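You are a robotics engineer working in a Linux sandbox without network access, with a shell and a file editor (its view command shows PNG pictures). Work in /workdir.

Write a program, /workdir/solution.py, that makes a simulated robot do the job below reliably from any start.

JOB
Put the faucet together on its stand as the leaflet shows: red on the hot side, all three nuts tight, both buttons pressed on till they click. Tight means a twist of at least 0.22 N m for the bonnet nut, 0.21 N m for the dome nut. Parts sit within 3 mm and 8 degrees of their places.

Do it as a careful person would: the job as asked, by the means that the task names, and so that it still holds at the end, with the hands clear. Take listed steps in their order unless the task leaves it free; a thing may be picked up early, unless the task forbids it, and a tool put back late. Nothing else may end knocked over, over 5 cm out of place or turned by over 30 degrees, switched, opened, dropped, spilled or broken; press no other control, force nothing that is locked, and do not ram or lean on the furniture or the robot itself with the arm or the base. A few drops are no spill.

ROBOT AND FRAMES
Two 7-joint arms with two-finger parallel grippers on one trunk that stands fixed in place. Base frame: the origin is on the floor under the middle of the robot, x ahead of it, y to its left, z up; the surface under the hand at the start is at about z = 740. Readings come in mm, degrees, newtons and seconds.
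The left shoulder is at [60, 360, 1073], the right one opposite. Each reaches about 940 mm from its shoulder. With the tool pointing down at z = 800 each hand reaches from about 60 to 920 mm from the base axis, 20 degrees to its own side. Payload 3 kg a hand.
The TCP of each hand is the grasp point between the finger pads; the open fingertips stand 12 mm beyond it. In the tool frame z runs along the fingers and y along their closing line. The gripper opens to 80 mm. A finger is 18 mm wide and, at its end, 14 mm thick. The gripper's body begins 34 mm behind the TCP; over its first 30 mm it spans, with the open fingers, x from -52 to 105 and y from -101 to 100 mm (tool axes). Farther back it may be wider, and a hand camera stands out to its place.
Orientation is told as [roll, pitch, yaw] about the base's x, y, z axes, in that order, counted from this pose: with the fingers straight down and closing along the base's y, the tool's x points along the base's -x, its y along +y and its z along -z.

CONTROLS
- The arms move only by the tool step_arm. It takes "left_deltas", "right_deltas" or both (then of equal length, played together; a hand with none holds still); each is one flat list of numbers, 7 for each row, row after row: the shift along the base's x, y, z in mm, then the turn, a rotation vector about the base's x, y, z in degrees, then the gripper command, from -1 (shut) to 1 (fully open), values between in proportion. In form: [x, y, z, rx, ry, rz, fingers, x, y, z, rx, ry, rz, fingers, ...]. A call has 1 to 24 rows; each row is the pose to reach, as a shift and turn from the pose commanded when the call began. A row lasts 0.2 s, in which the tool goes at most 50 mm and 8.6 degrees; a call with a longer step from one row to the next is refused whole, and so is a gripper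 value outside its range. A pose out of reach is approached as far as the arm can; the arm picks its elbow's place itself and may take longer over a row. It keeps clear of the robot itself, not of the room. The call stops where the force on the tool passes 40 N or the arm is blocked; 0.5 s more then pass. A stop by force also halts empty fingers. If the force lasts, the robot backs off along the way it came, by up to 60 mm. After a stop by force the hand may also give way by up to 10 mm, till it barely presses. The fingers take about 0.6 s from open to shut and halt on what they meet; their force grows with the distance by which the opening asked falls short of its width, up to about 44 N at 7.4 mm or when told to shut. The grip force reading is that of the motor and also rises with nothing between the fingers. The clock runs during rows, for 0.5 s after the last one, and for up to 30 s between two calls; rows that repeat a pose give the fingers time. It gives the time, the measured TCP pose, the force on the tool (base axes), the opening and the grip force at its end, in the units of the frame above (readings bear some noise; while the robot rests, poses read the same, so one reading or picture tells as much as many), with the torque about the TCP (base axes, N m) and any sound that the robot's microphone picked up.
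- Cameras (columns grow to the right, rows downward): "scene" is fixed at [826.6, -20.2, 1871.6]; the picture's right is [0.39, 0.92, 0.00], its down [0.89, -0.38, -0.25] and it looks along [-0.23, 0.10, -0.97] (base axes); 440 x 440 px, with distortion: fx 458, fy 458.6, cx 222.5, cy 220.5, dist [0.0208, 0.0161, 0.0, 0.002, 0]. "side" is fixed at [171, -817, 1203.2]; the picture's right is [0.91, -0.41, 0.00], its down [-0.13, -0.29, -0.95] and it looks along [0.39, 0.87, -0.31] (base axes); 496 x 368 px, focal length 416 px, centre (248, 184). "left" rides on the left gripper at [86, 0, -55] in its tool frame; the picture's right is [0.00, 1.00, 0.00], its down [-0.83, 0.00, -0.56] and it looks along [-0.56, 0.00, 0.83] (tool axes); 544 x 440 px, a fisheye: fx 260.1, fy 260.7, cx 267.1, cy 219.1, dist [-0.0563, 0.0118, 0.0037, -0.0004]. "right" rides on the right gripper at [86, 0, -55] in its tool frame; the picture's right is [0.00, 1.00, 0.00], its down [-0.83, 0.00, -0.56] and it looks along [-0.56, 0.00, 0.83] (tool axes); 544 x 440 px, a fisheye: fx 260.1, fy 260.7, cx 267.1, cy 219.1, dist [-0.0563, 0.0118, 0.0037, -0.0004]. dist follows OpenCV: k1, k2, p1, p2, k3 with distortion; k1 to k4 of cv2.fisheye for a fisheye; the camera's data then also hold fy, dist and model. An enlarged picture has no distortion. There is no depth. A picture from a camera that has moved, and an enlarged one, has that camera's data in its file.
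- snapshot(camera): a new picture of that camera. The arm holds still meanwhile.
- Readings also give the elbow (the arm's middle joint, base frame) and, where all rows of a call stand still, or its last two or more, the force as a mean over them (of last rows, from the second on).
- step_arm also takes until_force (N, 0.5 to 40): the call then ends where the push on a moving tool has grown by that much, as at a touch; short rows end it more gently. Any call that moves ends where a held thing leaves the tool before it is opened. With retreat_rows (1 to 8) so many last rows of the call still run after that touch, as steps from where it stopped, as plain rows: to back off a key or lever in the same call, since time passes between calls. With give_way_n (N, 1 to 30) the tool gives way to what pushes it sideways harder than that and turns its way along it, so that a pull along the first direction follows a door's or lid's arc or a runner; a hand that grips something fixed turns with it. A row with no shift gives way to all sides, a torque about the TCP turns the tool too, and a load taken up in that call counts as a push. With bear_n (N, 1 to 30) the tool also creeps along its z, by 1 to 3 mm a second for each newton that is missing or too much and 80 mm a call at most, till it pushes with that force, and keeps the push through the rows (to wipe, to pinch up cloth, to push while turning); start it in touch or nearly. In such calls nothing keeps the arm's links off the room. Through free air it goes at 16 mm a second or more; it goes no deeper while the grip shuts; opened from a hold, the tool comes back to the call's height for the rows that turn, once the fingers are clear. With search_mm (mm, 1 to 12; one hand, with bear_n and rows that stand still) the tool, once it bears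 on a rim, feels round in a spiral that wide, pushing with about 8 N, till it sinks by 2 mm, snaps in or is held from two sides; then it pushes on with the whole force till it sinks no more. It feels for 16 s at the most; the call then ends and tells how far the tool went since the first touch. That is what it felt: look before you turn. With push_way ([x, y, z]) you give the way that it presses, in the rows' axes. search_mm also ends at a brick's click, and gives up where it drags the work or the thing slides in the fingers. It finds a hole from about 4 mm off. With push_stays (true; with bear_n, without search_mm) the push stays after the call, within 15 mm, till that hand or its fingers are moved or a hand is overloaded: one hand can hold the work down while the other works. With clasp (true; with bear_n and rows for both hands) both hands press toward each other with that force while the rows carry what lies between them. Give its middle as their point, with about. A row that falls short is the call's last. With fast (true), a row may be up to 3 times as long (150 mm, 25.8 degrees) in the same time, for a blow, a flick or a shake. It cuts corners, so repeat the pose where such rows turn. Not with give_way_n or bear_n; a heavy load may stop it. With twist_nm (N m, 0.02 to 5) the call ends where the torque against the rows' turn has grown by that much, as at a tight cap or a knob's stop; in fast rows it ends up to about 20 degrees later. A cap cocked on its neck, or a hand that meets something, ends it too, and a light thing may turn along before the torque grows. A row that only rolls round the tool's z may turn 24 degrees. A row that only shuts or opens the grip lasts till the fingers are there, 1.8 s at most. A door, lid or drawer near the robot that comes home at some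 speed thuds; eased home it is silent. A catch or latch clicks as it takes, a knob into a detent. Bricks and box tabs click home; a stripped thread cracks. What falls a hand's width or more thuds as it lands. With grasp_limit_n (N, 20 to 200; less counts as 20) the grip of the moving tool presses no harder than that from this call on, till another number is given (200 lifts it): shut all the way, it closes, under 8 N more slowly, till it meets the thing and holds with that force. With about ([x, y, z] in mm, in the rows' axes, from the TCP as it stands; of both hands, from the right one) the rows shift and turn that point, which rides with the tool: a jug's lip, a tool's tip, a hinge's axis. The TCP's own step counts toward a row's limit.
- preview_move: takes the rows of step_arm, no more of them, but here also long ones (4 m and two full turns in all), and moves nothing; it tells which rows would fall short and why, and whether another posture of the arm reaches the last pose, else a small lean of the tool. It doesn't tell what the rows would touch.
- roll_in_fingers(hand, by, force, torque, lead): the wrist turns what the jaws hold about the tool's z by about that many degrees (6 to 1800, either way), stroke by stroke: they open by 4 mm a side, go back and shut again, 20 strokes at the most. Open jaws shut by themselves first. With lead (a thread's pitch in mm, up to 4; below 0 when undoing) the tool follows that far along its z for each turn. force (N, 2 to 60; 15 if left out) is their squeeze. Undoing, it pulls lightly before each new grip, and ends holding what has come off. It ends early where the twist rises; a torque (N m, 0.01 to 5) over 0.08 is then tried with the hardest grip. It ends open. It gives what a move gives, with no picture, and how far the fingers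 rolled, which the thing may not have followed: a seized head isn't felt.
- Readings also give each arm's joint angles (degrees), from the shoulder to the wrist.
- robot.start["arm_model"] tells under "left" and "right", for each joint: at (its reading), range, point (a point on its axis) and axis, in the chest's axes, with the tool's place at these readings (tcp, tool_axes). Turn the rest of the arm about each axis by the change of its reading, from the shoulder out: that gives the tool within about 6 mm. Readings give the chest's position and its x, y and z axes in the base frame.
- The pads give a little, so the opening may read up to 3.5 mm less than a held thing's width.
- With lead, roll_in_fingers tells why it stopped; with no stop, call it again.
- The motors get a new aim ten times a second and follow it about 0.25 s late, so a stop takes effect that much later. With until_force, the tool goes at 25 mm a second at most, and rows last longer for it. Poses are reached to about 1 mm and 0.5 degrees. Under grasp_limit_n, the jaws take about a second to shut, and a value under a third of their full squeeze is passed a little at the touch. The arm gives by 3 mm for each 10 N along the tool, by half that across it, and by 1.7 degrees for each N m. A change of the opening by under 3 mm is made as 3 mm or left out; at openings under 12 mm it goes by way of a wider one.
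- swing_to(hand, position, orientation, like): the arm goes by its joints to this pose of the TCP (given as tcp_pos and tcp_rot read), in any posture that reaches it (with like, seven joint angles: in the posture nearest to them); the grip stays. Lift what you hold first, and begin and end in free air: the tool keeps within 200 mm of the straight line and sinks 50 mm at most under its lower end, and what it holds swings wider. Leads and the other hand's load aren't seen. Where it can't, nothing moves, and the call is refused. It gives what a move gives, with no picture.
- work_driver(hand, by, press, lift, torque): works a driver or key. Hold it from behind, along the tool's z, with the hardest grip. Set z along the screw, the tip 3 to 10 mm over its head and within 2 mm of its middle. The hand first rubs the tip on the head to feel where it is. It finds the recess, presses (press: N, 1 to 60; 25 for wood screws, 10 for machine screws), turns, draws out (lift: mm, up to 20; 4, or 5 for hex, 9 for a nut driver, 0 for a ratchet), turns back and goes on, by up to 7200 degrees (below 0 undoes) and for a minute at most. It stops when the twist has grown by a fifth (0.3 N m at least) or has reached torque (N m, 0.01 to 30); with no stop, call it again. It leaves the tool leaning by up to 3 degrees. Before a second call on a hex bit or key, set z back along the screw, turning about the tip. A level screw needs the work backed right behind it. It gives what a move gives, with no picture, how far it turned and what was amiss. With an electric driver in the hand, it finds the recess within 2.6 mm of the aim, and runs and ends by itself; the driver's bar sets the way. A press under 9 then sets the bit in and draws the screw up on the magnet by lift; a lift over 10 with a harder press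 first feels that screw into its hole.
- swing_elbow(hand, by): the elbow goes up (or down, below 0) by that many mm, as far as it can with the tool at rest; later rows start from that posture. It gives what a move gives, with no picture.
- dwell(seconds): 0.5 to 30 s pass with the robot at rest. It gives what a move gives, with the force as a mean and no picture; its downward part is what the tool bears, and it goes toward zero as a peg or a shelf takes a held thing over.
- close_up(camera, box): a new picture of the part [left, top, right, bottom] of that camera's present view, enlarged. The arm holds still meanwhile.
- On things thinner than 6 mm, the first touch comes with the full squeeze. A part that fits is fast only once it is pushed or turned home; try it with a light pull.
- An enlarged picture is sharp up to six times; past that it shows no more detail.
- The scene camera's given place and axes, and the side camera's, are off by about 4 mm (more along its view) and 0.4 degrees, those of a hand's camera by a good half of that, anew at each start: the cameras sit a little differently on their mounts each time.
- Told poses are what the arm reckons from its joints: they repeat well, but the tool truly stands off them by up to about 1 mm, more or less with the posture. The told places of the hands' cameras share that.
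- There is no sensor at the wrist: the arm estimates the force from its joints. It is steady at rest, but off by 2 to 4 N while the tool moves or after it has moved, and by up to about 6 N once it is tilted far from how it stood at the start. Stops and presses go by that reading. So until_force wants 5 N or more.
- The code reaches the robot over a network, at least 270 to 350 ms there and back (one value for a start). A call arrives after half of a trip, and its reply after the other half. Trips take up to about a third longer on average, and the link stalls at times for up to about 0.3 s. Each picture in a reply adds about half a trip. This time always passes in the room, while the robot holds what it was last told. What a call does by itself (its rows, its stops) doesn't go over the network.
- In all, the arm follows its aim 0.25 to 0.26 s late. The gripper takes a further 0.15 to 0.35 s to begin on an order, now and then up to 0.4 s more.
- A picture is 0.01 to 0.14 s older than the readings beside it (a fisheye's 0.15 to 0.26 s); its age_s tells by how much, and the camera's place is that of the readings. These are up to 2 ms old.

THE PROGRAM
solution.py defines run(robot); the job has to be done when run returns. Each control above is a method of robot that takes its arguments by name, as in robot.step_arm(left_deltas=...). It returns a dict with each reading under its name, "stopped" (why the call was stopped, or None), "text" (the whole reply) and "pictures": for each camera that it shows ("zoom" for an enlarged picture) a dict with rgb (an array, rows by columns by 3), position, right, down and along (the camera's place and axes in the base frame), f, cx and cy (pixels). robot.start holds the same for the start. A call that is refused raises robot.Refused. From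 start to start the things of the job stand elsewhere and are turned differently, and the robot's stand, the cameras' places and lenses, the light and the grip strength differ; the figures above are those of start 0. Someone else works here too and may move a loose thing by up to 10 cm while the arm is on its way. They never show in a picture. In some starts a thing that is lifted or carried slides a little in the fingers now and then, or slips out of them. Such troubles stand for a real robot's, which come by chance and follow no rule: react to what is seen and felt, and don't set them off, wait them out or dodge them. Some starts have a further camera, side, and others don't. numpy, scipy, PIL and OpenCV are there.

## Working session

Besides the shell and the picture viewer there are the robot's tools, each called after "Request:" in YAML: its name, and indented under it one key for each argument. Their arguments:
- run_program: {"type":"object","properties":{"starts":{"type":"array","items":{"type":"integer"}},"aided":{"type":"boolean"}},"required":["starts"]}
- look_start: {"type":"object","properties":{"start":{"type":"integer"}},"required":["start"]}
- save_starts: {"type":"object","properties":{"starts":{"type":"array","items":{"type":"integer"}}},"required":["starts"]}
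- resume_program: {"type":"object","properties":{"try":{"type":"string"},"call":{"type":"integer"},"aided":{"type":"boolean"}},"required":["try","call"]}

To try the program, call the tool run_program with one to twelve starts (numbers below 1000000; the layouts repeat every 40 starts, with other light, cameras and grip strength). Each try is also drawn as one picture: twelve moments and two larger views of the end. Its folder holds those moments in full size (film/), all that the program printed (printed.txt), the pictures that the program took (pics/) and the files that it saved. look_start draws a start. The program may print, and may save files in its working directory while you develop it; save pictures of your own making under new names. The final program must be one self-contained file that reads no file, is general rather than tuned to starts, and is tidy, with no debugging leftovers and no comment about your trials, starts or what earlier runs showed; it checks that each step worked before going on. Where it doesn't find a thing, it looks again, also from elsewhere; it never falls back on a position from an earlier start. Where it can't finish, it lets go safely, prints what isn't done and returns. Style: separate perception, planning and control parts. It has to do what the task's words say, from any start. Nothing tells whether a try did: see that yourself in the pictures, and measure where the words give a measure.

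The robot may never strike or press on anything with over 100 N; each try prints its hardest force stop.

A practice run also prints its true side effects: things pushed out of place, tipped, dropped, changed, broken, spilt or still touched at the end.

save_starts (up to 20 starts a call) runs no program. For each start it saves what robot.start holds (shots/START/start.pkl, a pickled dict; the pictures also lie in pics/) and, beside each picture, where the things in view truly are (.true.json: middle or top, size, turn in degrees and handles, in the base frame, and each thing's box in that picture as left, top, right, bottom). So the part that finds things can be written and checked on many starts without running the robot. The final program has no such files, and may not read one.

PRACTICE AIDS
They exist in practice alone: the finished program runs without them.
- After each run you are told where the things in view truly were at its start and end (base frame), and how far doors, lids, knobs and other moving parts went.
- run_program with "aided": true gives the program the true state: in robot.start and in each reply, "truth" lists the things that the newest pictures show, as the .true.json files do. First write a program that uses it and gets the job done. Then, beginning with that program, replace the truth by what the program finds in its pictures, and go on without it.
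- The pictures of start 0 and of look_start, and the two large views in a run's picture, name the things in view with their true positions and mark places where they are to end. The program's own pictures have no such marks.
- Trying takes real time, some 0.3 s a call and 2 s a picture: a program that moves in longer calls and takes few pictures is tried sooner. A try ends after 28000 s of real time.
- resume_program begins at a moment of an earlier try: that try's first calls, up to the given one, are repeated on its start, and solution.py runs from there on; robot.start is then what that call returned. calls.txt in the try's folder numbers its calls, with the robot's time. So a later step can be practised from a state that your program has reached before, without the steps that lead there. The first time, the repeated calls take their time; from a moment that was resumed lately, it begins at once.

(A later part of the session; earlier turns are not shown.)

```bash
cd /workdir/dev; grep -a -A9 "twists" /workdir/runs/046_start12/printed.txt | cut -c1-220 | head -24; grep -a "tight" /workdir/runs/04[56]_*/printed.txt | grep -av Trouble | cut -c14-200 | head -30; cat stands.txt | head -5
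```

```text
[752]   twists [-0.1   0.01 -0.22 -0.08 -0.19 -0.   -0.06 -0.06 -0.11 -0.1  -0.08 -0.07 -0.   -0.05 -0.07 -0.08 -0.14  0.02 -0.08 -0.02 -0.03 -0.1  -0.07 -0.01 -0.02 -0.06 -0.08 -0.06 -0.1  -0.11 -0.04 -0.04  0.21
  0.22  0.19  0.19 -0.01  0.26  0.04 -0.13  0.21  0.1   0.03  0.16 -0.02 -0.06  0.24  0.11 -0.02  0.17  0.17  0.02 -0.19  0.1   0.04 -0.08  0.07  0.04 -0.16  0.2   0.04 -0.09  0.17  0.01 -0.17  0.23
  0.04 -0.11  0.17 -0.08 -0.21  0.22  0.04 -0.06  0.21  0.02 -0.12  0.15 -0.04 -0.07  0.15 -0.06 -0.05  0.21  0.04 -0.03  0.23  0.08 -0.03  0.29  0.16 -0.01  0.25  0.06 -0.16  0.09 -0.   -0.11  0.21
  0.1  -0.13  0.15  0.12  0.01  0.19 -0.03 -0.08  0.12  0.05 -0.03  0.2  -0.01 -0.11  0.19  0.08 -0.05  0.24  0.11 -0.06  0.24 -0.09  0.02  0.22  0.07 -0.14  0.07  0.12 -0.12  0.06  0.03  0.02  0.13
  0.12  0.02 -0.12  0.21  0.1   0.07  0.2  -0.04  0.06  0.12]
Trouble: the bonnet nut on the cold side does not get tight.
[752] TROUBLE 
[765]     drive [-0.17 -0.03  4.5 ] [ 1.3 -0.9  1.6]
[766]   pressed the bonnet nut on the cold side right 0.50 clicks 0 err [ 0.4  0.5 -0.5] tilt 0
[903]   twists [ 0.02  0.02  0.28  0.11  0.2   0.31  0.2   0.08  0.26  0.14  0.06  0.25  0.04  0.13  0.14  0.07  0.03  0.16  0.16  0.07  0.2   0.14 -0.05  0.21  0.06 -0.08  0.11  0.07 -0.06  0.23  0.01  0.04  0.2
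 -0.08 -0.12  0.16 -0.09 -0.06  0.08  0.05  0.04  0.07 -0.01 -0.06  0.2   0.11 -0.13  0.19  0.2   0.04  0.26  0.12 -0.1   0.15 -0.   -0.13  0.17  0.1  -0.11  0.16  0.02 -0.18  0.21  0.02 -0.2   0.21
 -0.03 -0.07  0.25 -0.   -0.18  0.12  0.04 -0.11  0.2   0.11 -0.08  0.16  0.03 -0.15  0.18  0.12 -0.14  0.19  0.07 -0.11  0.05  0.04 -0.11  0.12  0.02 -0.14  0.17 -0.17 -0.16  0.01  0.03 -0.09  0.28
 -0.01 -0.02  0.13  0.03 -0.22  0.23 -0.05 -0.06  0.21]
Trouble: the bonnet nut on the cold side does not get tight.
[903] TROUBLE 
[916]     drive [0.03 0.07 4.4 ] [-0.5 -0.3  9.9]
[918]   pressed the bonnet nut on the cold side right 0.50 clicks 0 err [ 0.4  0.5 -0.5] tilt 0
[1055]   twists [ 0.16 -0.02  0.3   0.09 -0.11  0.31  0.1  -0.08  0.35  0.22  0.11  0.22  0.14 -0.12  0.17  0.01 -0.12  0.19 -0.01 -0.08  0.21  0.13  0.03  0.38 -0.09 -0.13  0.25  0.   -0.02  0.25  0.01 -0.11  0.2
  0.05 -0.23  0.12  0.06 -0.08  0.19  0.05 -0.02  0.13  0.05 -0.11  0.28  0.03 -0.02  0.25  0.09 -0.15  0.13  0.01 -0.21  0.19  0.02 -0.07  0.23  0.08 -0.11  0.17 -0.   -0.01  0.13  0.13 -0.16  0.23
  0.   -0.09  0.17 -0.01 -0.23  0.09  0.08 -0.14  0.16 -0.01 -0.13  0.18  0.13 -0.08  0.08  0.01 -0.07  0.26  0.1  -0.08  0.26  0.08 -0.09  0.33  0.07 -0.14  0.22  0.19 -0.07  0.22  0.1  -0.19  0.1
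 -0.11 -0.14  0.13 -0.04 -0.21  0.09 -0.01 -0.25  0.07]
Trouble: the bonnet nut on the cold side does not get tight.
[1055] TROUBLE 
[1067]     drive [-0.07  0.17  4.5 ] [2.4 1.1 3.4]
/045_start0/printed.txt:[462]   tight 1110.00 of 959.99 [-0.06 -0.08 -0.09 -0.11 -0.14  0.04 -0.01  0.34  0.08  0.41  0.54  0.24] -0.07 0.07
/045_start0/printed.txt:[595]   tight 1110.00 of 1104.00 [ 0.05 -0.02 -0.03  0.02 -0.03 -0.02  0.27  0.29  0.26  0.5   0.63  0.5 ] 0.01 0.08
/045_start0/printed.txt:[829]   tight 2190.00 of 2184.00 [-0.03  0.01 -0.01 -0.12 -0.07 -0.03  0.06  0.14  0.16  0.44  0.36  0.18] -0.09 0.07
/045_start11/printed.txt:[471]   tight 1110.00 of 1104.00 [-0.04 -0.07 -0.07  0.   -0.11  0.03  0.01  0.23  0.37  0.29  0.01  0.33] -0.06 0.09
/045_start11/printed.txt:[592]   tight 1117.50 of 1176.00 [-0.11 -0.13 -0.09 -0.12 -0.03  0.13  0.   -0.15  0.18  0.26  0.17 -0.04] -0.15 0.08
/045_start11/printed.txt:[855]   tight 2190.00 of 2184.00 [-0.2  -0.14 -0.2  -0.19 -0.1   0.01  0.04  0.19 -0.03  0.16  0.15  0.02] -0.19 0.09
/045_start13/printed.txt:[411]   tight 1102.50 of 1104.00 [-0.06 -0.21 -0.22 -0.02 -0.16 -0.17 -0.12 -0.07  0.35  0.49  0.2  -0.1 ] -0.12 0.06
/045_start13/printed.txt:[549]   tight 1095.00 of 1056.00 [-0.15 -0.1  -0.17 -0.16 -0.09 -0.09 -0.14  0.1   0.06  0.33  0.43  0.22] -0.14 0.07
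/045_start13/printed.txt:[791]   tight 2182.50 of 2256.00 [-0.14 -0.25 -0.1  -0.19 -0.14 -0.19 -0.12  0.06  0.21  0.21  0.17 -0.  ] -0.16 0.07
/045_start16/printed.txt:[447]   tight 1102.50 of 1104.00 [-0.1  -0.13 -0.08 -0.1  -0.04 -0.11  0.    0.17  0.32  0.41  0.2   0.11] -0.05 0.06
/045_start16/printed.txt:[595]   tight 1125.00 of 1272.00 [-0.03  0.01 -0.04 -0.01  0.11  0.11  0.02  0.23  0.38  0.41  0.13  0.17] -0.04 0.10
/045_start16/printed.txt:[834]   tight 2197.50 of 2136.00 [-0.1   0.07 -0.03  0.03  0.17  0.25  0.11  0.18  0.39  0.23  0.07  0.22] -0.04 0.08
/045_start7/printed.txt:[438]   tight 1110.00 of 1176.00 [-0.22 -0.05 -0.17 -0.18 -0.12 -0.06  0.07  0.04  0.44  0.26 -0.04  0.49] -0.10 0.07
/045_start7/printed.txt:[561]   tight 1125.00 of 1224.00 [-0.02 -0.03 -0.05  0.02 -0.02  0.33  0.33  0.12  0.02  0.4   0.14 -0.02] -0.03 0.10
/045_start7/printed.txt:[887]   tight 2190.00 of 2136.00 [-0.06 -0.08 -0.09 -0.06 -0.01  0.13  0.28  0.08  0.19  0.29  0.23  0.14] -0.09 0.09
/045_start9/printed.txt:[469]   tight 1155.00 of 1176.00 [ 0.05  0.15  0.09  0.16 -0.03  0.16  0.12 -0.11  0.18  0.22  0.06  0.05] -0.12 0.12
/045_start9/printed.txt:[591]   tight 1102.50 of 1152.00 [-0.09 -0.15 -0.19 -0.15 -0.12 -0.11 -0.05  0.07  0.22  0.36  0.27  0.08] -0.08 0.07
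/045_start9/printed.txt:[824]   tight 2212.50 of 2208.00 [-0.12 -0.08  0.06  0.1   0.09  0.13  0.01  0.    0.24  0.21 -0.09 -0.1 ] -0.12 0.09
/046_start10/printed.txt:[477]   tight 1155.00 of 1056.00 [-0.05 -0.07  0.2   0.15  0.12 -0.14  0.22  0.21  0.01  0.35  0.17  0.03] -0.08 0.11
/046_start10/printed.txt:[687]   tight 1462.50 of 1224.00 [ 0.3   0.01 -0.22  0.2   0.06 -0.19  0.19 -0.09 -0.15  0.31  0.11 -0.06] -0.06 0.13
/046_start10/printed.txt:[1022]   tight 2212.50 of 2136.00 [-0.12 -0.05 -0.02  0.01 -0.1   0.22  0.21  0.09  0.1   0.21  0.05  0.03] -0.10 0.09
/046_start11/printed.txt:[530]   tight 1267.50 of 1128.00 [ 0.09  0.04  0.    0.23  0.12 -0.08  0.26  0.12 -0.09  0.28  0.14 -0.14] -0.05 0.13
/046_start11/printed.txt:[653]   tight 1110.00 of 1200.00 [-0.15 -0.19 -0.13 -0.15 -0.13 -0.04  0.15 -0.04  0.13  0.26  0.22 -0.01] -0.17 0.08
/046_start11/printed.txt:[920]   tight 2197.50 of 2136.00 [-0.14 -0.24 -0.21 -0.22 -0.01  0.08 -0.   -0.1   0.17  0.15  0.05 -0.07] -0.21 0.08
/046_start12/printed.txt:[469]   tight 1110.00 of 1368.00 [-0.22 -0.22 -0.22 -0.24 -0.18 -0.06 -0.07  0.26  0.17  0.14 -0.07  0.34] -0.10 0.14
/046_start14/printed.txt:[574]   tight 1095.00 of 1224.00 [-0.15 -0.16 -0.18 -0.01 -0.16 -0.07 -0.01  0.09  0.34  0.43  0.28  0.03] -0.14 0.08
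/046_start14/printed.txt:[672]   tight 1102.50 of 1391.99 [-0.19 -0.09 -0.16 -0.06 -0.01 -0.15  0.   -0.1   0.32  0.38  0.34 -0.1 ] -0.09 0.06
/046_start14/printed.txt:[955]   tight 2190.00 of 2280.00 [-0.17 -0.12 -0.14 -0.2  -0.06  0.1   0.13 -0.02 -0.18  0.27  0.1  -0.05] -0.16 0.08
/046_start16/printed.txt:[500]   tight 1095.00 of 1104.00 [0.07 0.09 0.15 0.03 0.06 0.07 0.1  0.21 0.32 0.52 0.39 0.13] -0.02 0.08
/046_start16/printed.txt:[661]   tight 1125.00 of 1224.00 [-0.1  -0.07 -0.11 -0.02  0.03  0.02 -0.07  0.12  0.37  0.2  -0.17  0.28] -0.09 0.07
STANDS= {1050: (616, 55), 1092: (632, -43), 990: (620, -99), 1134: (632, 9), 1232: (631, -44), 1163: (624, -6), 1051: (626, 7), 1015: (627, 0), 1183: (627, -103), 1133: (670, 45), 1080: (607, -24), 1116: (683, 55), 1154: (635, -101), 964: (630, 102), 816: (625, -96), 1182: (686, 50), 1038: (621, 104), 1239: (624, 0), 1086: (626, 97)}
```

```bash
cd /workdir/dev; cat off.py lib.py | head -70; cat t16.py; cat smoke.py; cat ed.py
```

```text
from viz import *
import lib,pickle,glob,data
np.set_printoptions(precision=2,suppress=True,linewidth=200)
def nm(sh): return sh.name + ('' if sh.tumbled_from is None else '/up' if sh.round else '/side')
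SHAPES = {nm(s): s for s in [STAND, HOLDER, RACK, LEAFLET, *LOOSE_PARTS, *ON_ITS_SIDE.values(), *UPSIDE_DOWN.values()]}
class U(pickle.Unpickler):
    def persistent_load(s,k): return None if k=='link' else getattr(lib,k[6:]) if k.startswith('class ') else SHAPES[k]
def ck(run,name):
    n,d,more=U(open(glob.glob('/workdir/runs/%s*/ck_%s_*.pkl'%(run,name))[0],'rb')).load()
    job=Job.__new__(Job); job.__dict__.update(d); job.planner=Planner(job.scene,{a.side:a.reach for a in job.arms}); return job,more
lib.log=lambda *a,**k: print(*a)
def mkscene(s):
    st,fu,lo=pickle.load(open('/workdir/dev/scenes.pkl','rb'))[s]; S=Scene(); S.stand={'left':st,'right':st}; S.furniture=[Thing(SHAPES[n],p) for n,p in fu]; S.loose=[Thing(SHAPES[n],p) for n,p in lo]
    return S,Planner(S,{a.side:a.reach for a in ck('031','cartridges')[0].arms})
def plot(S,mark=(),size=640,more=()):
    im=np.full((size,size,3),255,np.uint8); k=size/1000
    pts=[(t.skin,(255,0,0) if t in mark else (0,0,255) if t in more else None) for t in [*S.things('right'),*more]]
    for sk,c in pts:
        for p in sk[np.argsort(sk[:,2])]:
            g=int(np.clip(200-(p[2]-740)*1.6,0,200)); cv2.circle(im,(int((500-p[1])*k),int((1200-p[0])*k)),1,c or (g,g,g),-1)
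    return im
import glob,os
_d=os.path.dirname(os.path.abspath(__file__))
for _f in sorted(glob.glob(_d+'/p[0-9]_*.py')): exec(compile(open(_f).read(),_f,'exec'))
from off import *
import time,sys
def desc(e):
    tool=e.thing.pose@e.grasp.pose
    return '%s %s c%.1f y%.0f l%.0f'%(e.thing.shape.name,e.side[0],e.cost,heading(-tool[:3,0]),180-tilt_of(tool))
def sim(s):
    S,P=mkscene(s); out=[]; t0=time.time()
    def shift(e,tag='shift'):
        c,pose=P.resting_place(e.side,e.thing,e.grasp); out.append('%s(%s ->%s)'%(tag,desc(e),pose[:2,3].round())); S.loose.remove(e.thing); S.loose+=at_rest(Thing(e.thing.shape,pose))
    for step in STEPS:
        ok=False
        if step.shape in (CARTRIDGES['red'],SPOUT):
            th=P.shut_in()
            for _ in range(8):
                e=P.shifting([t for t in th if t in S.loose])
                if e is None: break
                shift(e,'pre%d'%STEPS.index(step))
        for _ in range(6):
            e=P.fetching(step)
            if e: ok=True; break
            e=P.shifting([x for x in S.loose if x.shape is step.shape])
            if e is None: break
            shift(e)
        if not ok:
            out.append('FAIL '+step.title); S.loose.remove(next(x for x in S.loose if x.shape is step.shape))
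        else:
            S.loose.remove(e.thing)
            if e.cost>9: out.append('hard(%s)'%desc(e))
        S.built.append(step.part)
        if P.pressing(step)[0]>8 or step.screwed and P.screwing(step)[0]>9: out.append('nopress(%s)'%step.title)
    return '%d %s %.0fs %s'%(s,S.stand['left'][:2,3].round(),time.time()-t0,'; '.join(out))
if __name__=='__main__':
    from multiprocessing import Pool
    for r in Pool(2).imap(sim,list(map(int,sys.argv[1:]))): print(r,flush=True)
import runpy,pickle,glob,os,numpy as np
os.chdir('/tmp'); os.system('rm -f replies.txt'); g=runpy.run_path('/workdir/solution.py')
st=pickle.load(open(glob.glob('/workdir/shots/*/start.pkl')[0],'rb'))
class R:
    start=st; Refused=KeyError
    def close_up(s,**a): return dict(text='x',pictures={'zoom':st['pictures']['left']},truth=[dict(name='a',centre=[1,2,3],tilt=0)])
    def step_arm(s,**a): return dict(st,text='x',stopped=None)
    swing_to=step_arm
c=g['Counted'](R()); c.close_up(camera='left',box=[1,2,3,4]); c.step_arm(left_deltas=[0.]*7,until_force=5.,fast=True); c.swing_to(hand='left',like=[1.,2.]); print(open('replies.txt').read())
def sub(f,a,b):
    s=open(f).read(); assert s.count(a)==1,(f,a[:60],s.count(a)); open(f,'w').write(s.replace(a,b))
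def between(f,a,b,new):
    s=open(f).read(); assert s.count(a)==1,(f,a[:60],s.count(a)); i=s.index(a); j=s.index(b,i+1) if b else len(s); open(f,'w').write(s[:i]+new+s[j:])
```

```bash
cd /workdir/runs; grep -a "in hand spout\|offered" 046_start1[0168]/printed.txt 046_start17/printed.txt 045_start{0,7,9,13}/printed.txt| sed 's/printed.txt//; s/@\[[^]]*\]//; s/in hand spout//' | cut -c1-150 | head -70
```

```text
046_start10/:[739]    y11.5 t89.7 s0.65 shift [-13.68  -2.25  17.83] turn 6.76 err [ -7.    0.5 -15.3] tilt 90
046_start10/:[741]    y11.6 t89.8 s0.76 shift [ 7.12  0.8  -8.42] turn 3.35 err [-2.7  2.3 -7.5] tilt 90
046_start10/:[754]    y19.9 t90.0 s0.91 shift [  5.83   0.66 -10.88] turn 5.28 err [-1.   1.5  0.4] tilt 90
046_start10/:[759]    y19.4 t89.8 s0.91 shift [-0.26  0.68  0.64] turn 0.43 err [-0.4  2.2 -0.6] tilt 90
046_start10/:[761]    y30.4 t89.5 s0.80 shift [-7.2  -0.57  5.43] turn 0.83 err [-4.9 -2.  -6.9] tilt 90
046_start10/:[791]    y30.8 t84.4 s0.68 shift [ 0.43  0.74 -5.43] turn 1.50 err [-0.1  1.5 -1.8] tilt 90
046_start10/:[793]    y30.9 t84.7 s0.65 shift [ 0.17  0.43 -0.79] turn 0.28 err [ 0.1  1.6 -1.6] tilt 90
046_start10/:[795]    y60.8 t92.3 s0.76 shift [-1.1  -0.9  -0.92] turn 2.96 err [-0.9  1.2 -0.9] tilt 95
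046_start10/:[814]    y59.7 t94.9 s0.61 shift [-1.33 -0.66  0.7 ] turn 1.51 err [ 0.7  3.8 -0.9] tilt 90
046_start10/:[816]    y59.6 t94.9 s0.59 shift [-2.44 -0.01  0.57] turn 0.98 err [ 0.8  6.5 -2.1] tilt 90
046_start10/:[818]    y164.3 t44.3 s0.52 shift [ 1.64 -0.66  1.2 ] turn 1.78 err [-5.  -0.8  0.3] tilt 38
046_start10/:[820]   offered spout y164.6 t38.8 s0.77 [-3.05 -5.23  0.34]
046_start10/:[822]   offered spout y164.8 t38.4 s0.77 [-3.13 -5.46  0.34]
046_start10/:[828]    y165.0 t38.8 s0.71 shift [ 0.28  1.27 -0.  ] turn 0.62 err [-1.4  1.8 -2. ] tilt 38
046_start10/:[833]    y-1.0 t0.9 s0.83 shift [-0.38 -1.63  1.62] turn 0.98 err [ 0.3  0.6 -2.9] tilt 0
046_start11/:[288]    y-83.4 t88.8 s0.85 shift [-0.01 -0.9   0.8 ] turn 1.64 err [ 2.4 -1.4 -0.4] tilt 90
046_start11/:[290]    y-83.8 t89.3 s0.85 shift [-1.05  0.36  0.91] turn 1.27 err [ 2. -1. -1.] tilt 90
046_start11/:[293]    y-60.0 t89.9 s0.91 shift [-0.17  0.11 -0.3 ] turn 0.38 err [ 1.1  0.3 -0.7] tilt 91
046_start11/:[683]    y-59.8 t87.5 s0.78 shift [ 0.74 -0.03 -0.91] turn 1.58 err [ 2.9 -0.8 -0.8] tilt 90
046_start11/:[685]    y-59.9 t87.6 s0.71 shift [-5.12 -0.08  3.73] turn 1.08 err [-0.1  2.7 -4.7] tilt 90
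046_start11/:[687]    y-59.7 t89.5 s0.77 shift [ 5.64  0.53 -1.77] turn 1.29 err [ 2.8 -0.3 -1.3] tilt 92
046_start11/:[702]    y-59.6 t93.6 s0.60 shift [-3.66  0.48  1.04] turn 0.42 err [ 6.2 -3.7 -0.6] tilt 90
046_start11/:[704]    y-60.2 t93.6 s0.60 shift [-1.28 -1.14  1.64] turn 0.91 err [ 6.1 -4.6 -1.8] tilt 90
046_start11/:[706]    y-29.7 t45.3 s0.66 shift [ 1.9   2.25 -2.32] turn 0.63 err [ 6.4  0.5 -2.9] tilt 42
046_start11/:[709]   offered spout y-26.6 t42.3 s0.63 [-4.44 -1.29 -1.92]
046_start11/:[711]   offered spout y-27.5 t41.8 s0.60 [-7.56 -0.98 -3.18]
046_start11/:[717]    y-27.9 t41.7 s0.67 shift [ 1.39 -0.09 -3.81] turn 0.56 err [ 0.9  2.8 -2.7] tilt 42
046_start11/:[720]    y0.3 t1.0 s0.64 shift [-0.7   0.34 -0.01] turn 1.10 err [ 0.4 -0.  -3.1] tilt 1
046_start16/:[681]    y-157.6 t90.7 s0.68 shift [ 0.72  0.53 -0.69] turn 0.94 err [-1.5 -1.  -0.9] tilt 90
046_start16/:[684]    y-157.5 t90.2 s0.71 shift [-0.24 -0.15  0.21] turn 0.57 err [-1.6 -1.5 -0.5] tilt 90
046_start16/:[687]    y-31.7 t44.3 s0.69 shift [ 0.32 -0.13  3.43] turn 2.52 err [ 3.5  2.1 -0.9] tilt 43
046_start16/:[689]   offered spout y-33.1 t42.3 s0.71 [ 1.33 -3.51  0.07]
046_start16/:[691]   offered spout y-33.4 t42.5 s0.73 [ 1.53 -3.29  0.78]
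046_start16/:[697]    y-32.4 t42.5 s0.89 shift [-0.57 -0.51  0.22] turn 1.12 err [ 2.9 -0.5 -1.1] tilt 42
046_start16/:[700]    y-0.2 t1.3 s0.83 shift [0.55 0.87 0.1 ] turn 1.31 err [ 1.6 -0.7 -3. ] tilt 0
046_start18/:[221]    y-175.0 t87.7 s0.66 shift [-0.64 -0.05 -0.27] turn 0.76 err [-0.6 -1.2 -1.2] tilt 90
046_start18/:[223]    y-175.3 t89.2 s0.71 shift [ 0.2   0.69 -1.37] turn 1.68 err [-0.3 -2.   0. ] tilt 90
046_start18/:[226]    y-60.2 t90.2 s0.71 shift [ 1.26 -0.22  0.7 ] turn 0.34 err [3.1 0.1 0.5] tilt 91
046_start18/:[611]    y-58.6 t89.9 s0.73 shift [-1.07  0.3   0.47] turn 0.40 err [ 3.1 -0.7 -1.1] tilt 90
046_start18/:[613]    y-58.5 t89.9 s0.73 shift [ 0.63 -0.07 -0.06] turn 0.13 err [ 2.9  0.1 -0.2] tilt 90
046_start18/:[615]    y-30.0 t44.6 s0.79 shift [ 0.08  1.2  -0.84] turn 0.44 err [ 2.7  2.3 -2.1] tilt 45
046_start18/:[618]   offered spout y-32.1 t45.0 s0.75 [ 0.6  -0.93  1.34]
046_start18/:[620]   offered spout y-32.2 t45.2 s0.75 [ 0.87 -0.98  2.17]
046_start18/:[626]    y-30.9 t45.0 s0.87 shift [-0.07 -0.56 -0.2 ] turn 1.41 err [ 2.7  0.1 -0.2] tilt 45
046_start18/:[629]    y0.0 t1.2 s0.77 shift [ 0.19  0.34 -0.34] turn 1.15 err [ 1.5 -0.1 -2.2] tilt 0
046_start17/:[685]    y-162.1 t94.0 s0.68 shift [-5.73 -0.56  1.72] turn 0.93 err [-7.6 -4.9 -2.2] tilt 90
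046_start17/:[687]    y-162.2 t93.9 s0.61 shift [ 4.53  0.7  -2.06] turn 0.74 err [-3.5 -3.5 -0.7] tilt 90
046_start17/:[716]    y-141.7 t87.7 s0.79 shift [ 0.43 -0.3   0.33] turn 0.84 err [-0.4 -3.6 -1.1] tilt 90
046_start17/:[718]    y-140.9 t87.3 s0.74 shift [-1.22 -0.08  0.25] turn 1.04 err [-0.2 -2.9 -2. ] tilt 90
046_start17/:[720]    y-61.2 t91.0 s0.83 shift [ 0.25  1.02 -0.25] turn 3.20 err [ 1.8 -0.8  0.9] tilt 93
046_start17/:[735]    y-60.7 t91.5 s0.62 shift [-1.67  0.52 -0.85] turn 1.89 err [ 5.3 -3.  -1.2] tilt 90
046_start17/:[737]    y-60.9 t91.3 s0.61 shift [-0.93 -0.72  0.87] turn 0.38 err [ 6.6 -3.7 -2. ] tilt 90
046_start17/:[739]    y-29.8 t45.2 s0.61 shift [ 2.64  1.92 -1.6 ] turn 0.66 err [ 4.9  1.  -2.3] tilt 44
046_start17/:[742]   offered spout y-24.4 t44.6 s0.55 [-4.94  2.4  -2.82]
046_start17/:[744]   offered spout y-24.0 t43.5 s0.58 [-5.43  1.59 -2.19]
046_start17/:[750]    y-23.6 t43.3 s0.52 shift [1.08 0.32 0.27] turn 0.48 err [ 3.7  1.6 -3.2] tilt 44
046_start17/:[764]    y-6.7 t10.2 s0.56 shift [ 0.99  0.19 -0.64] turn 1.73 err [ 2.6 -0.3 -4.8] tilt 12
046_start17/:[766]    y-119.3 t9.3 s0.56 shift [-2.55  0.39  1.56] turn 1.92 err [-0.7 -1.8 -4.9] tilt 14
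045_start0/:[230]    y54.6 t88.4 s0.75 shift [ 0.04  0.55 -0.21] free 0.83 err [-1.   2.8 -0.3] tilt 90
045_start0/:[232]    y54.8 t88.7 s0.77 shift [-0.08  0.    0.13] free 0.81 err [-0.7  2.9  0. ] tilt 89
045_start0/:[234]    y59.6 t89.9 s0.72 shift [ 0.09 -0.04  1.1 ] free 0.78 err [-1.3  2.  -0.6] tilt 91
045_start0/:[613]    y60.4 t94.0 s0.48 shift [-0.03  0.56 -0.43] free 0.64 err [-1.   2.7  1.1] tilt 90
045_start0/:[615]    y59.9 t93.9 s0.58 shift [-0.05  0.01  0.08] free 0.62 err [-0.4  5.2 -0.7] tilt 90
045_start0/:[617]    y150.0 t44.9 s0.59 shift [-0.04 -0.56 -0.26] free 0.58 err [-4.5  2.1 -1.4] tilt 41
045_start0/:[619]   offered spout y155.3 t41.3 s0.59 [-4.53 -2.09 -3.29]
045_start0/:[621]   offered spout y156.0 t41.1 s0.59 [-5.87 -2.12 -4.34]
045_start0/:[627]    y156.0 t41.1 s0.48 shift [-0.04  1.34 -1.75] free 0.57 err [-2.5  1.6 -2. ] tilt 41
045_start0/:[632]    y-0.1 t0.2 s0.66 shift [ 0.07 -0.75 -1.43] free 0.87 err [ 0.8  0.4 -2. ] tilt 2
045_start7/:[584]    y-111.8 t87.9 s0.69 shift [-0.08 -0.1   0.54] free 0.76 err [ 0.6 -2.   0.6] tilt 90
045_start7/:[586]    y-111.2 t87.9 s0.63 shift [-0.07  0.23  0.27] free 0.81 err [ 0.1 -2.6 -0.7] tilt 90
```

```bash
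cd /workdir/runs; grep -a "in hand gasket\|in hand deck" 046_start1[0-8]/printed.txt | sed 's/printed.txt//; s/@\[[^]]*\]//; s/in hand//; s/046_start//' | cut -c1-130 | head -36
```

```text
10/:[53]    gasket y1.6 t0.6 s0.69 shift [-0.4   0.13  0.15] turn 0.12 err [ 0.  -0.5 -0.9] tilt 0
10/:[56]    gasket y-0.0 t0.5 s0.66 shift [ 0.5  -0.13  1.14] turn 0.52 err [-0.2 -0.6 -1.3] tilt 1
10/:[91]    deck plate y105.5 t2.2 s0.63 shift [-0.17  0.09  0.35] turn 0.20 err [0.4 0.9 1.2] tilt 2
10/:[93]    deck plate y105.5 t2.3 s0.69 shift [-0.39  0.18  0.3 ] turn 0.06 err [0.3 0.6 0.9] tilt 2
10/:[95]    deck plate y0.1 t0.2 s0.74 shift [ 0.83 -0.11  0.53] turn 0.19 err [-0.2  0.3  1.1] tilt 1
10/:[108]    deck plate y0.2 t1.3 s0.58 shift [-0.69 -0.05 -0.26] turn 0.19 err [-0.6  0.1  1.1] tilt 0
10/:[111]    deck plate y-0.3 t0.5 s0.66 shift [-0.52 -0.37  0.88] turn 0.68 err [-0.5 -0.3  0.2] tilt 1
11/:[53]    gasket y5.2 t0.6 s0.52 shift [ 0.04 -0.28 -0.68] turn 0.37 err [0.5 1.2 0.6] tilt 0
11/:[55]    gasket y5.3 t0.5 s0.66 shift [ 0.29  0.17 -0.03] turn 0.27 err [ 0.4  1.4 -0.1] tilt 0
11/:[57]    gasket y59.7 t0.1 s0.72 shift [-0.36 -0.07  0.67] turn 0.13 err [ 0.4  0.8 -0.3] tilt 1
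11/:[71]    gasket y60.1 t0.9 s0.57 shift [ 0.54  0.32 -0.54] turn 0.21 err [ 0.3  0.6 -0.4] tilt 0
11/:[74]    gasket y-0.2 t0.4 s0.63 shift [ 0.63 -0.44  0.07] turn 0.30 err [ 0.3  0.8 -0. ] tilt 1
11/:[113]    deck plate y-84.7 t15.5 s0.79 shift [ 0.2   0.65 -0.  ] turn 0.26 err [-0.8  0.8  1.3] tilt 16
11/:[115]    deck plate y-84.7 t15.5 s0.74 shift [ 0.08 -0.35 -0.01] turn 0.11 err [0.1 0.2 1.3] tilt 16
11/:[118]    deck plate y149.8 t0.4 s0.77 shift [ 1.29  0.26 -0.31] turn 0.27 err [0.4 1.4 0.9] tilt 0
11/:[132]    deck plate y150.3 t1.3 s0.72 shift [-0.55 -0.35  0.14] turn 0.19 err [1.3 0.9 1.9] tilt 0
11/:[136]    deck plate y-0.2 t0.6 s0.77 shift [-0.38  0.12 -0.23] turn 0.51 err [ 0.8 -0.   1.6] tilt 2
12/:[53]    gasket y6.7 t0.6 s0.76 shift [-0.93 -0.11 -0.15] turn 0.37 err [ 0.5 -1.1 -0.4] tilt 0
12/:[56]    gasket y-0.2 t0.1 s0.65 shift [ 0.43  0.16 -0.1 ] turn 0.22 err [ 0.7 -1.5  0.2] tilt 0
12/:[101]    deck plate y157.3 t0.8 s0.76 shift [-0.39  0.24 -0.64] turn 0.28 err [1.1 0.5 1.2] tilt 0
12/:[105]    deck plate y-0.1 t0.3 s0.72 shift [-0.24 -0.77  0.9 ] turn 0.43 err [-0.3 -1.7  1. ] tilt 1
14/:[53]    gasket y15.6 t0.7 s0.70 shift [0.11 0.22 0.19] turn 0.26 err [ 1.1 -1.2 -0.8] tilt 0
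14/:[56]    gasket y-0.1 t0.6 s0.69 shift [0.02 0.22 0.28] turn 0.40 err [ 0.2 -1.4 -0.6] tilt 1
14/:[111]    deck plate y104.1 t20.7 s0.72 shift [ 0.55  1.74 -0.46] turn 0.13 err [-0.4 -0.5  1.6] tilt 20
14/:[113]    deck plate y104.1 t20.5 s0.78 shift [-0.05  0.35 -0.79] turn 0.19 err [ 0.  -0.2  1.3] tilt 20
14/:[116]    deck plate y59.9 t2.2 s0.27 shift [ 2.74 -0.2   2.16] turn 1.89 ERR [0.8 1.7 6.1] tilt 4
14/:[129]    deck plate y59.9 t1.5 s0.74 shift [-0.58  0.23  0.34] turn 0.27 err [ 0.6 -0.1  1.3] tilt 0
14/:[132]    deck plate y0.1 t0.2 s0.80 shift [-0.29 -0.16  3.69] turn 0.30 err [ 0.3 -1.2  1.1] tilt 1
15/:[54]    gasket y-0.6 t0.1 s0.80 shift [ 0.53 -0.22 -0.1 ] turn 0.22 err [-0.7  0.3 -0.4] tilt 0
15/:[57]    gasket y0.1 t0.4 s0.71 shift [0.16 0.04 0.12] turn 0.14 err [-0.6  0.4 -0. ] tilt 0
15/:[131]    gasket y-0.9 t13.5 s0.87 shift [-0.09 -0.15 -0.01] turn 0.03 err [-0.  -0.  -0.4] tilt 14
16/:[53]    gasket y2.4 t0.7 s0.60 shift [-1.46 -0.05  0.22] turn 0.32 err [-0.8  0.1 -1. ] tilt 0
16/:[56]    gasket y0.1 t0.4 s0.66 shift [ 0.54 -0.49  0.87] turn 0.33 err [-0.4  0.8 -1.1] tilt 1
16/:[94]    deck plate y-5.4 t0.8 s0.65 shift [ 1.05  0.59 -0.97] turn 0.76 err [-1.9 -0.5  1.2] tilt 0
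16/:[96]    deck plate y-5.5 t0.4 s0.74 shift [-0.7  -0.07 -0.01] turn 0.50 err [-1.7 -0.6  1.5] tilt 0
16/:[127]    deck plate y6.2 t0.5 s0.57 shift [ 0.49 -0.57 -0.62] turn 0.49 ERR [-2.1  2.1  1.4] tilt 0
```

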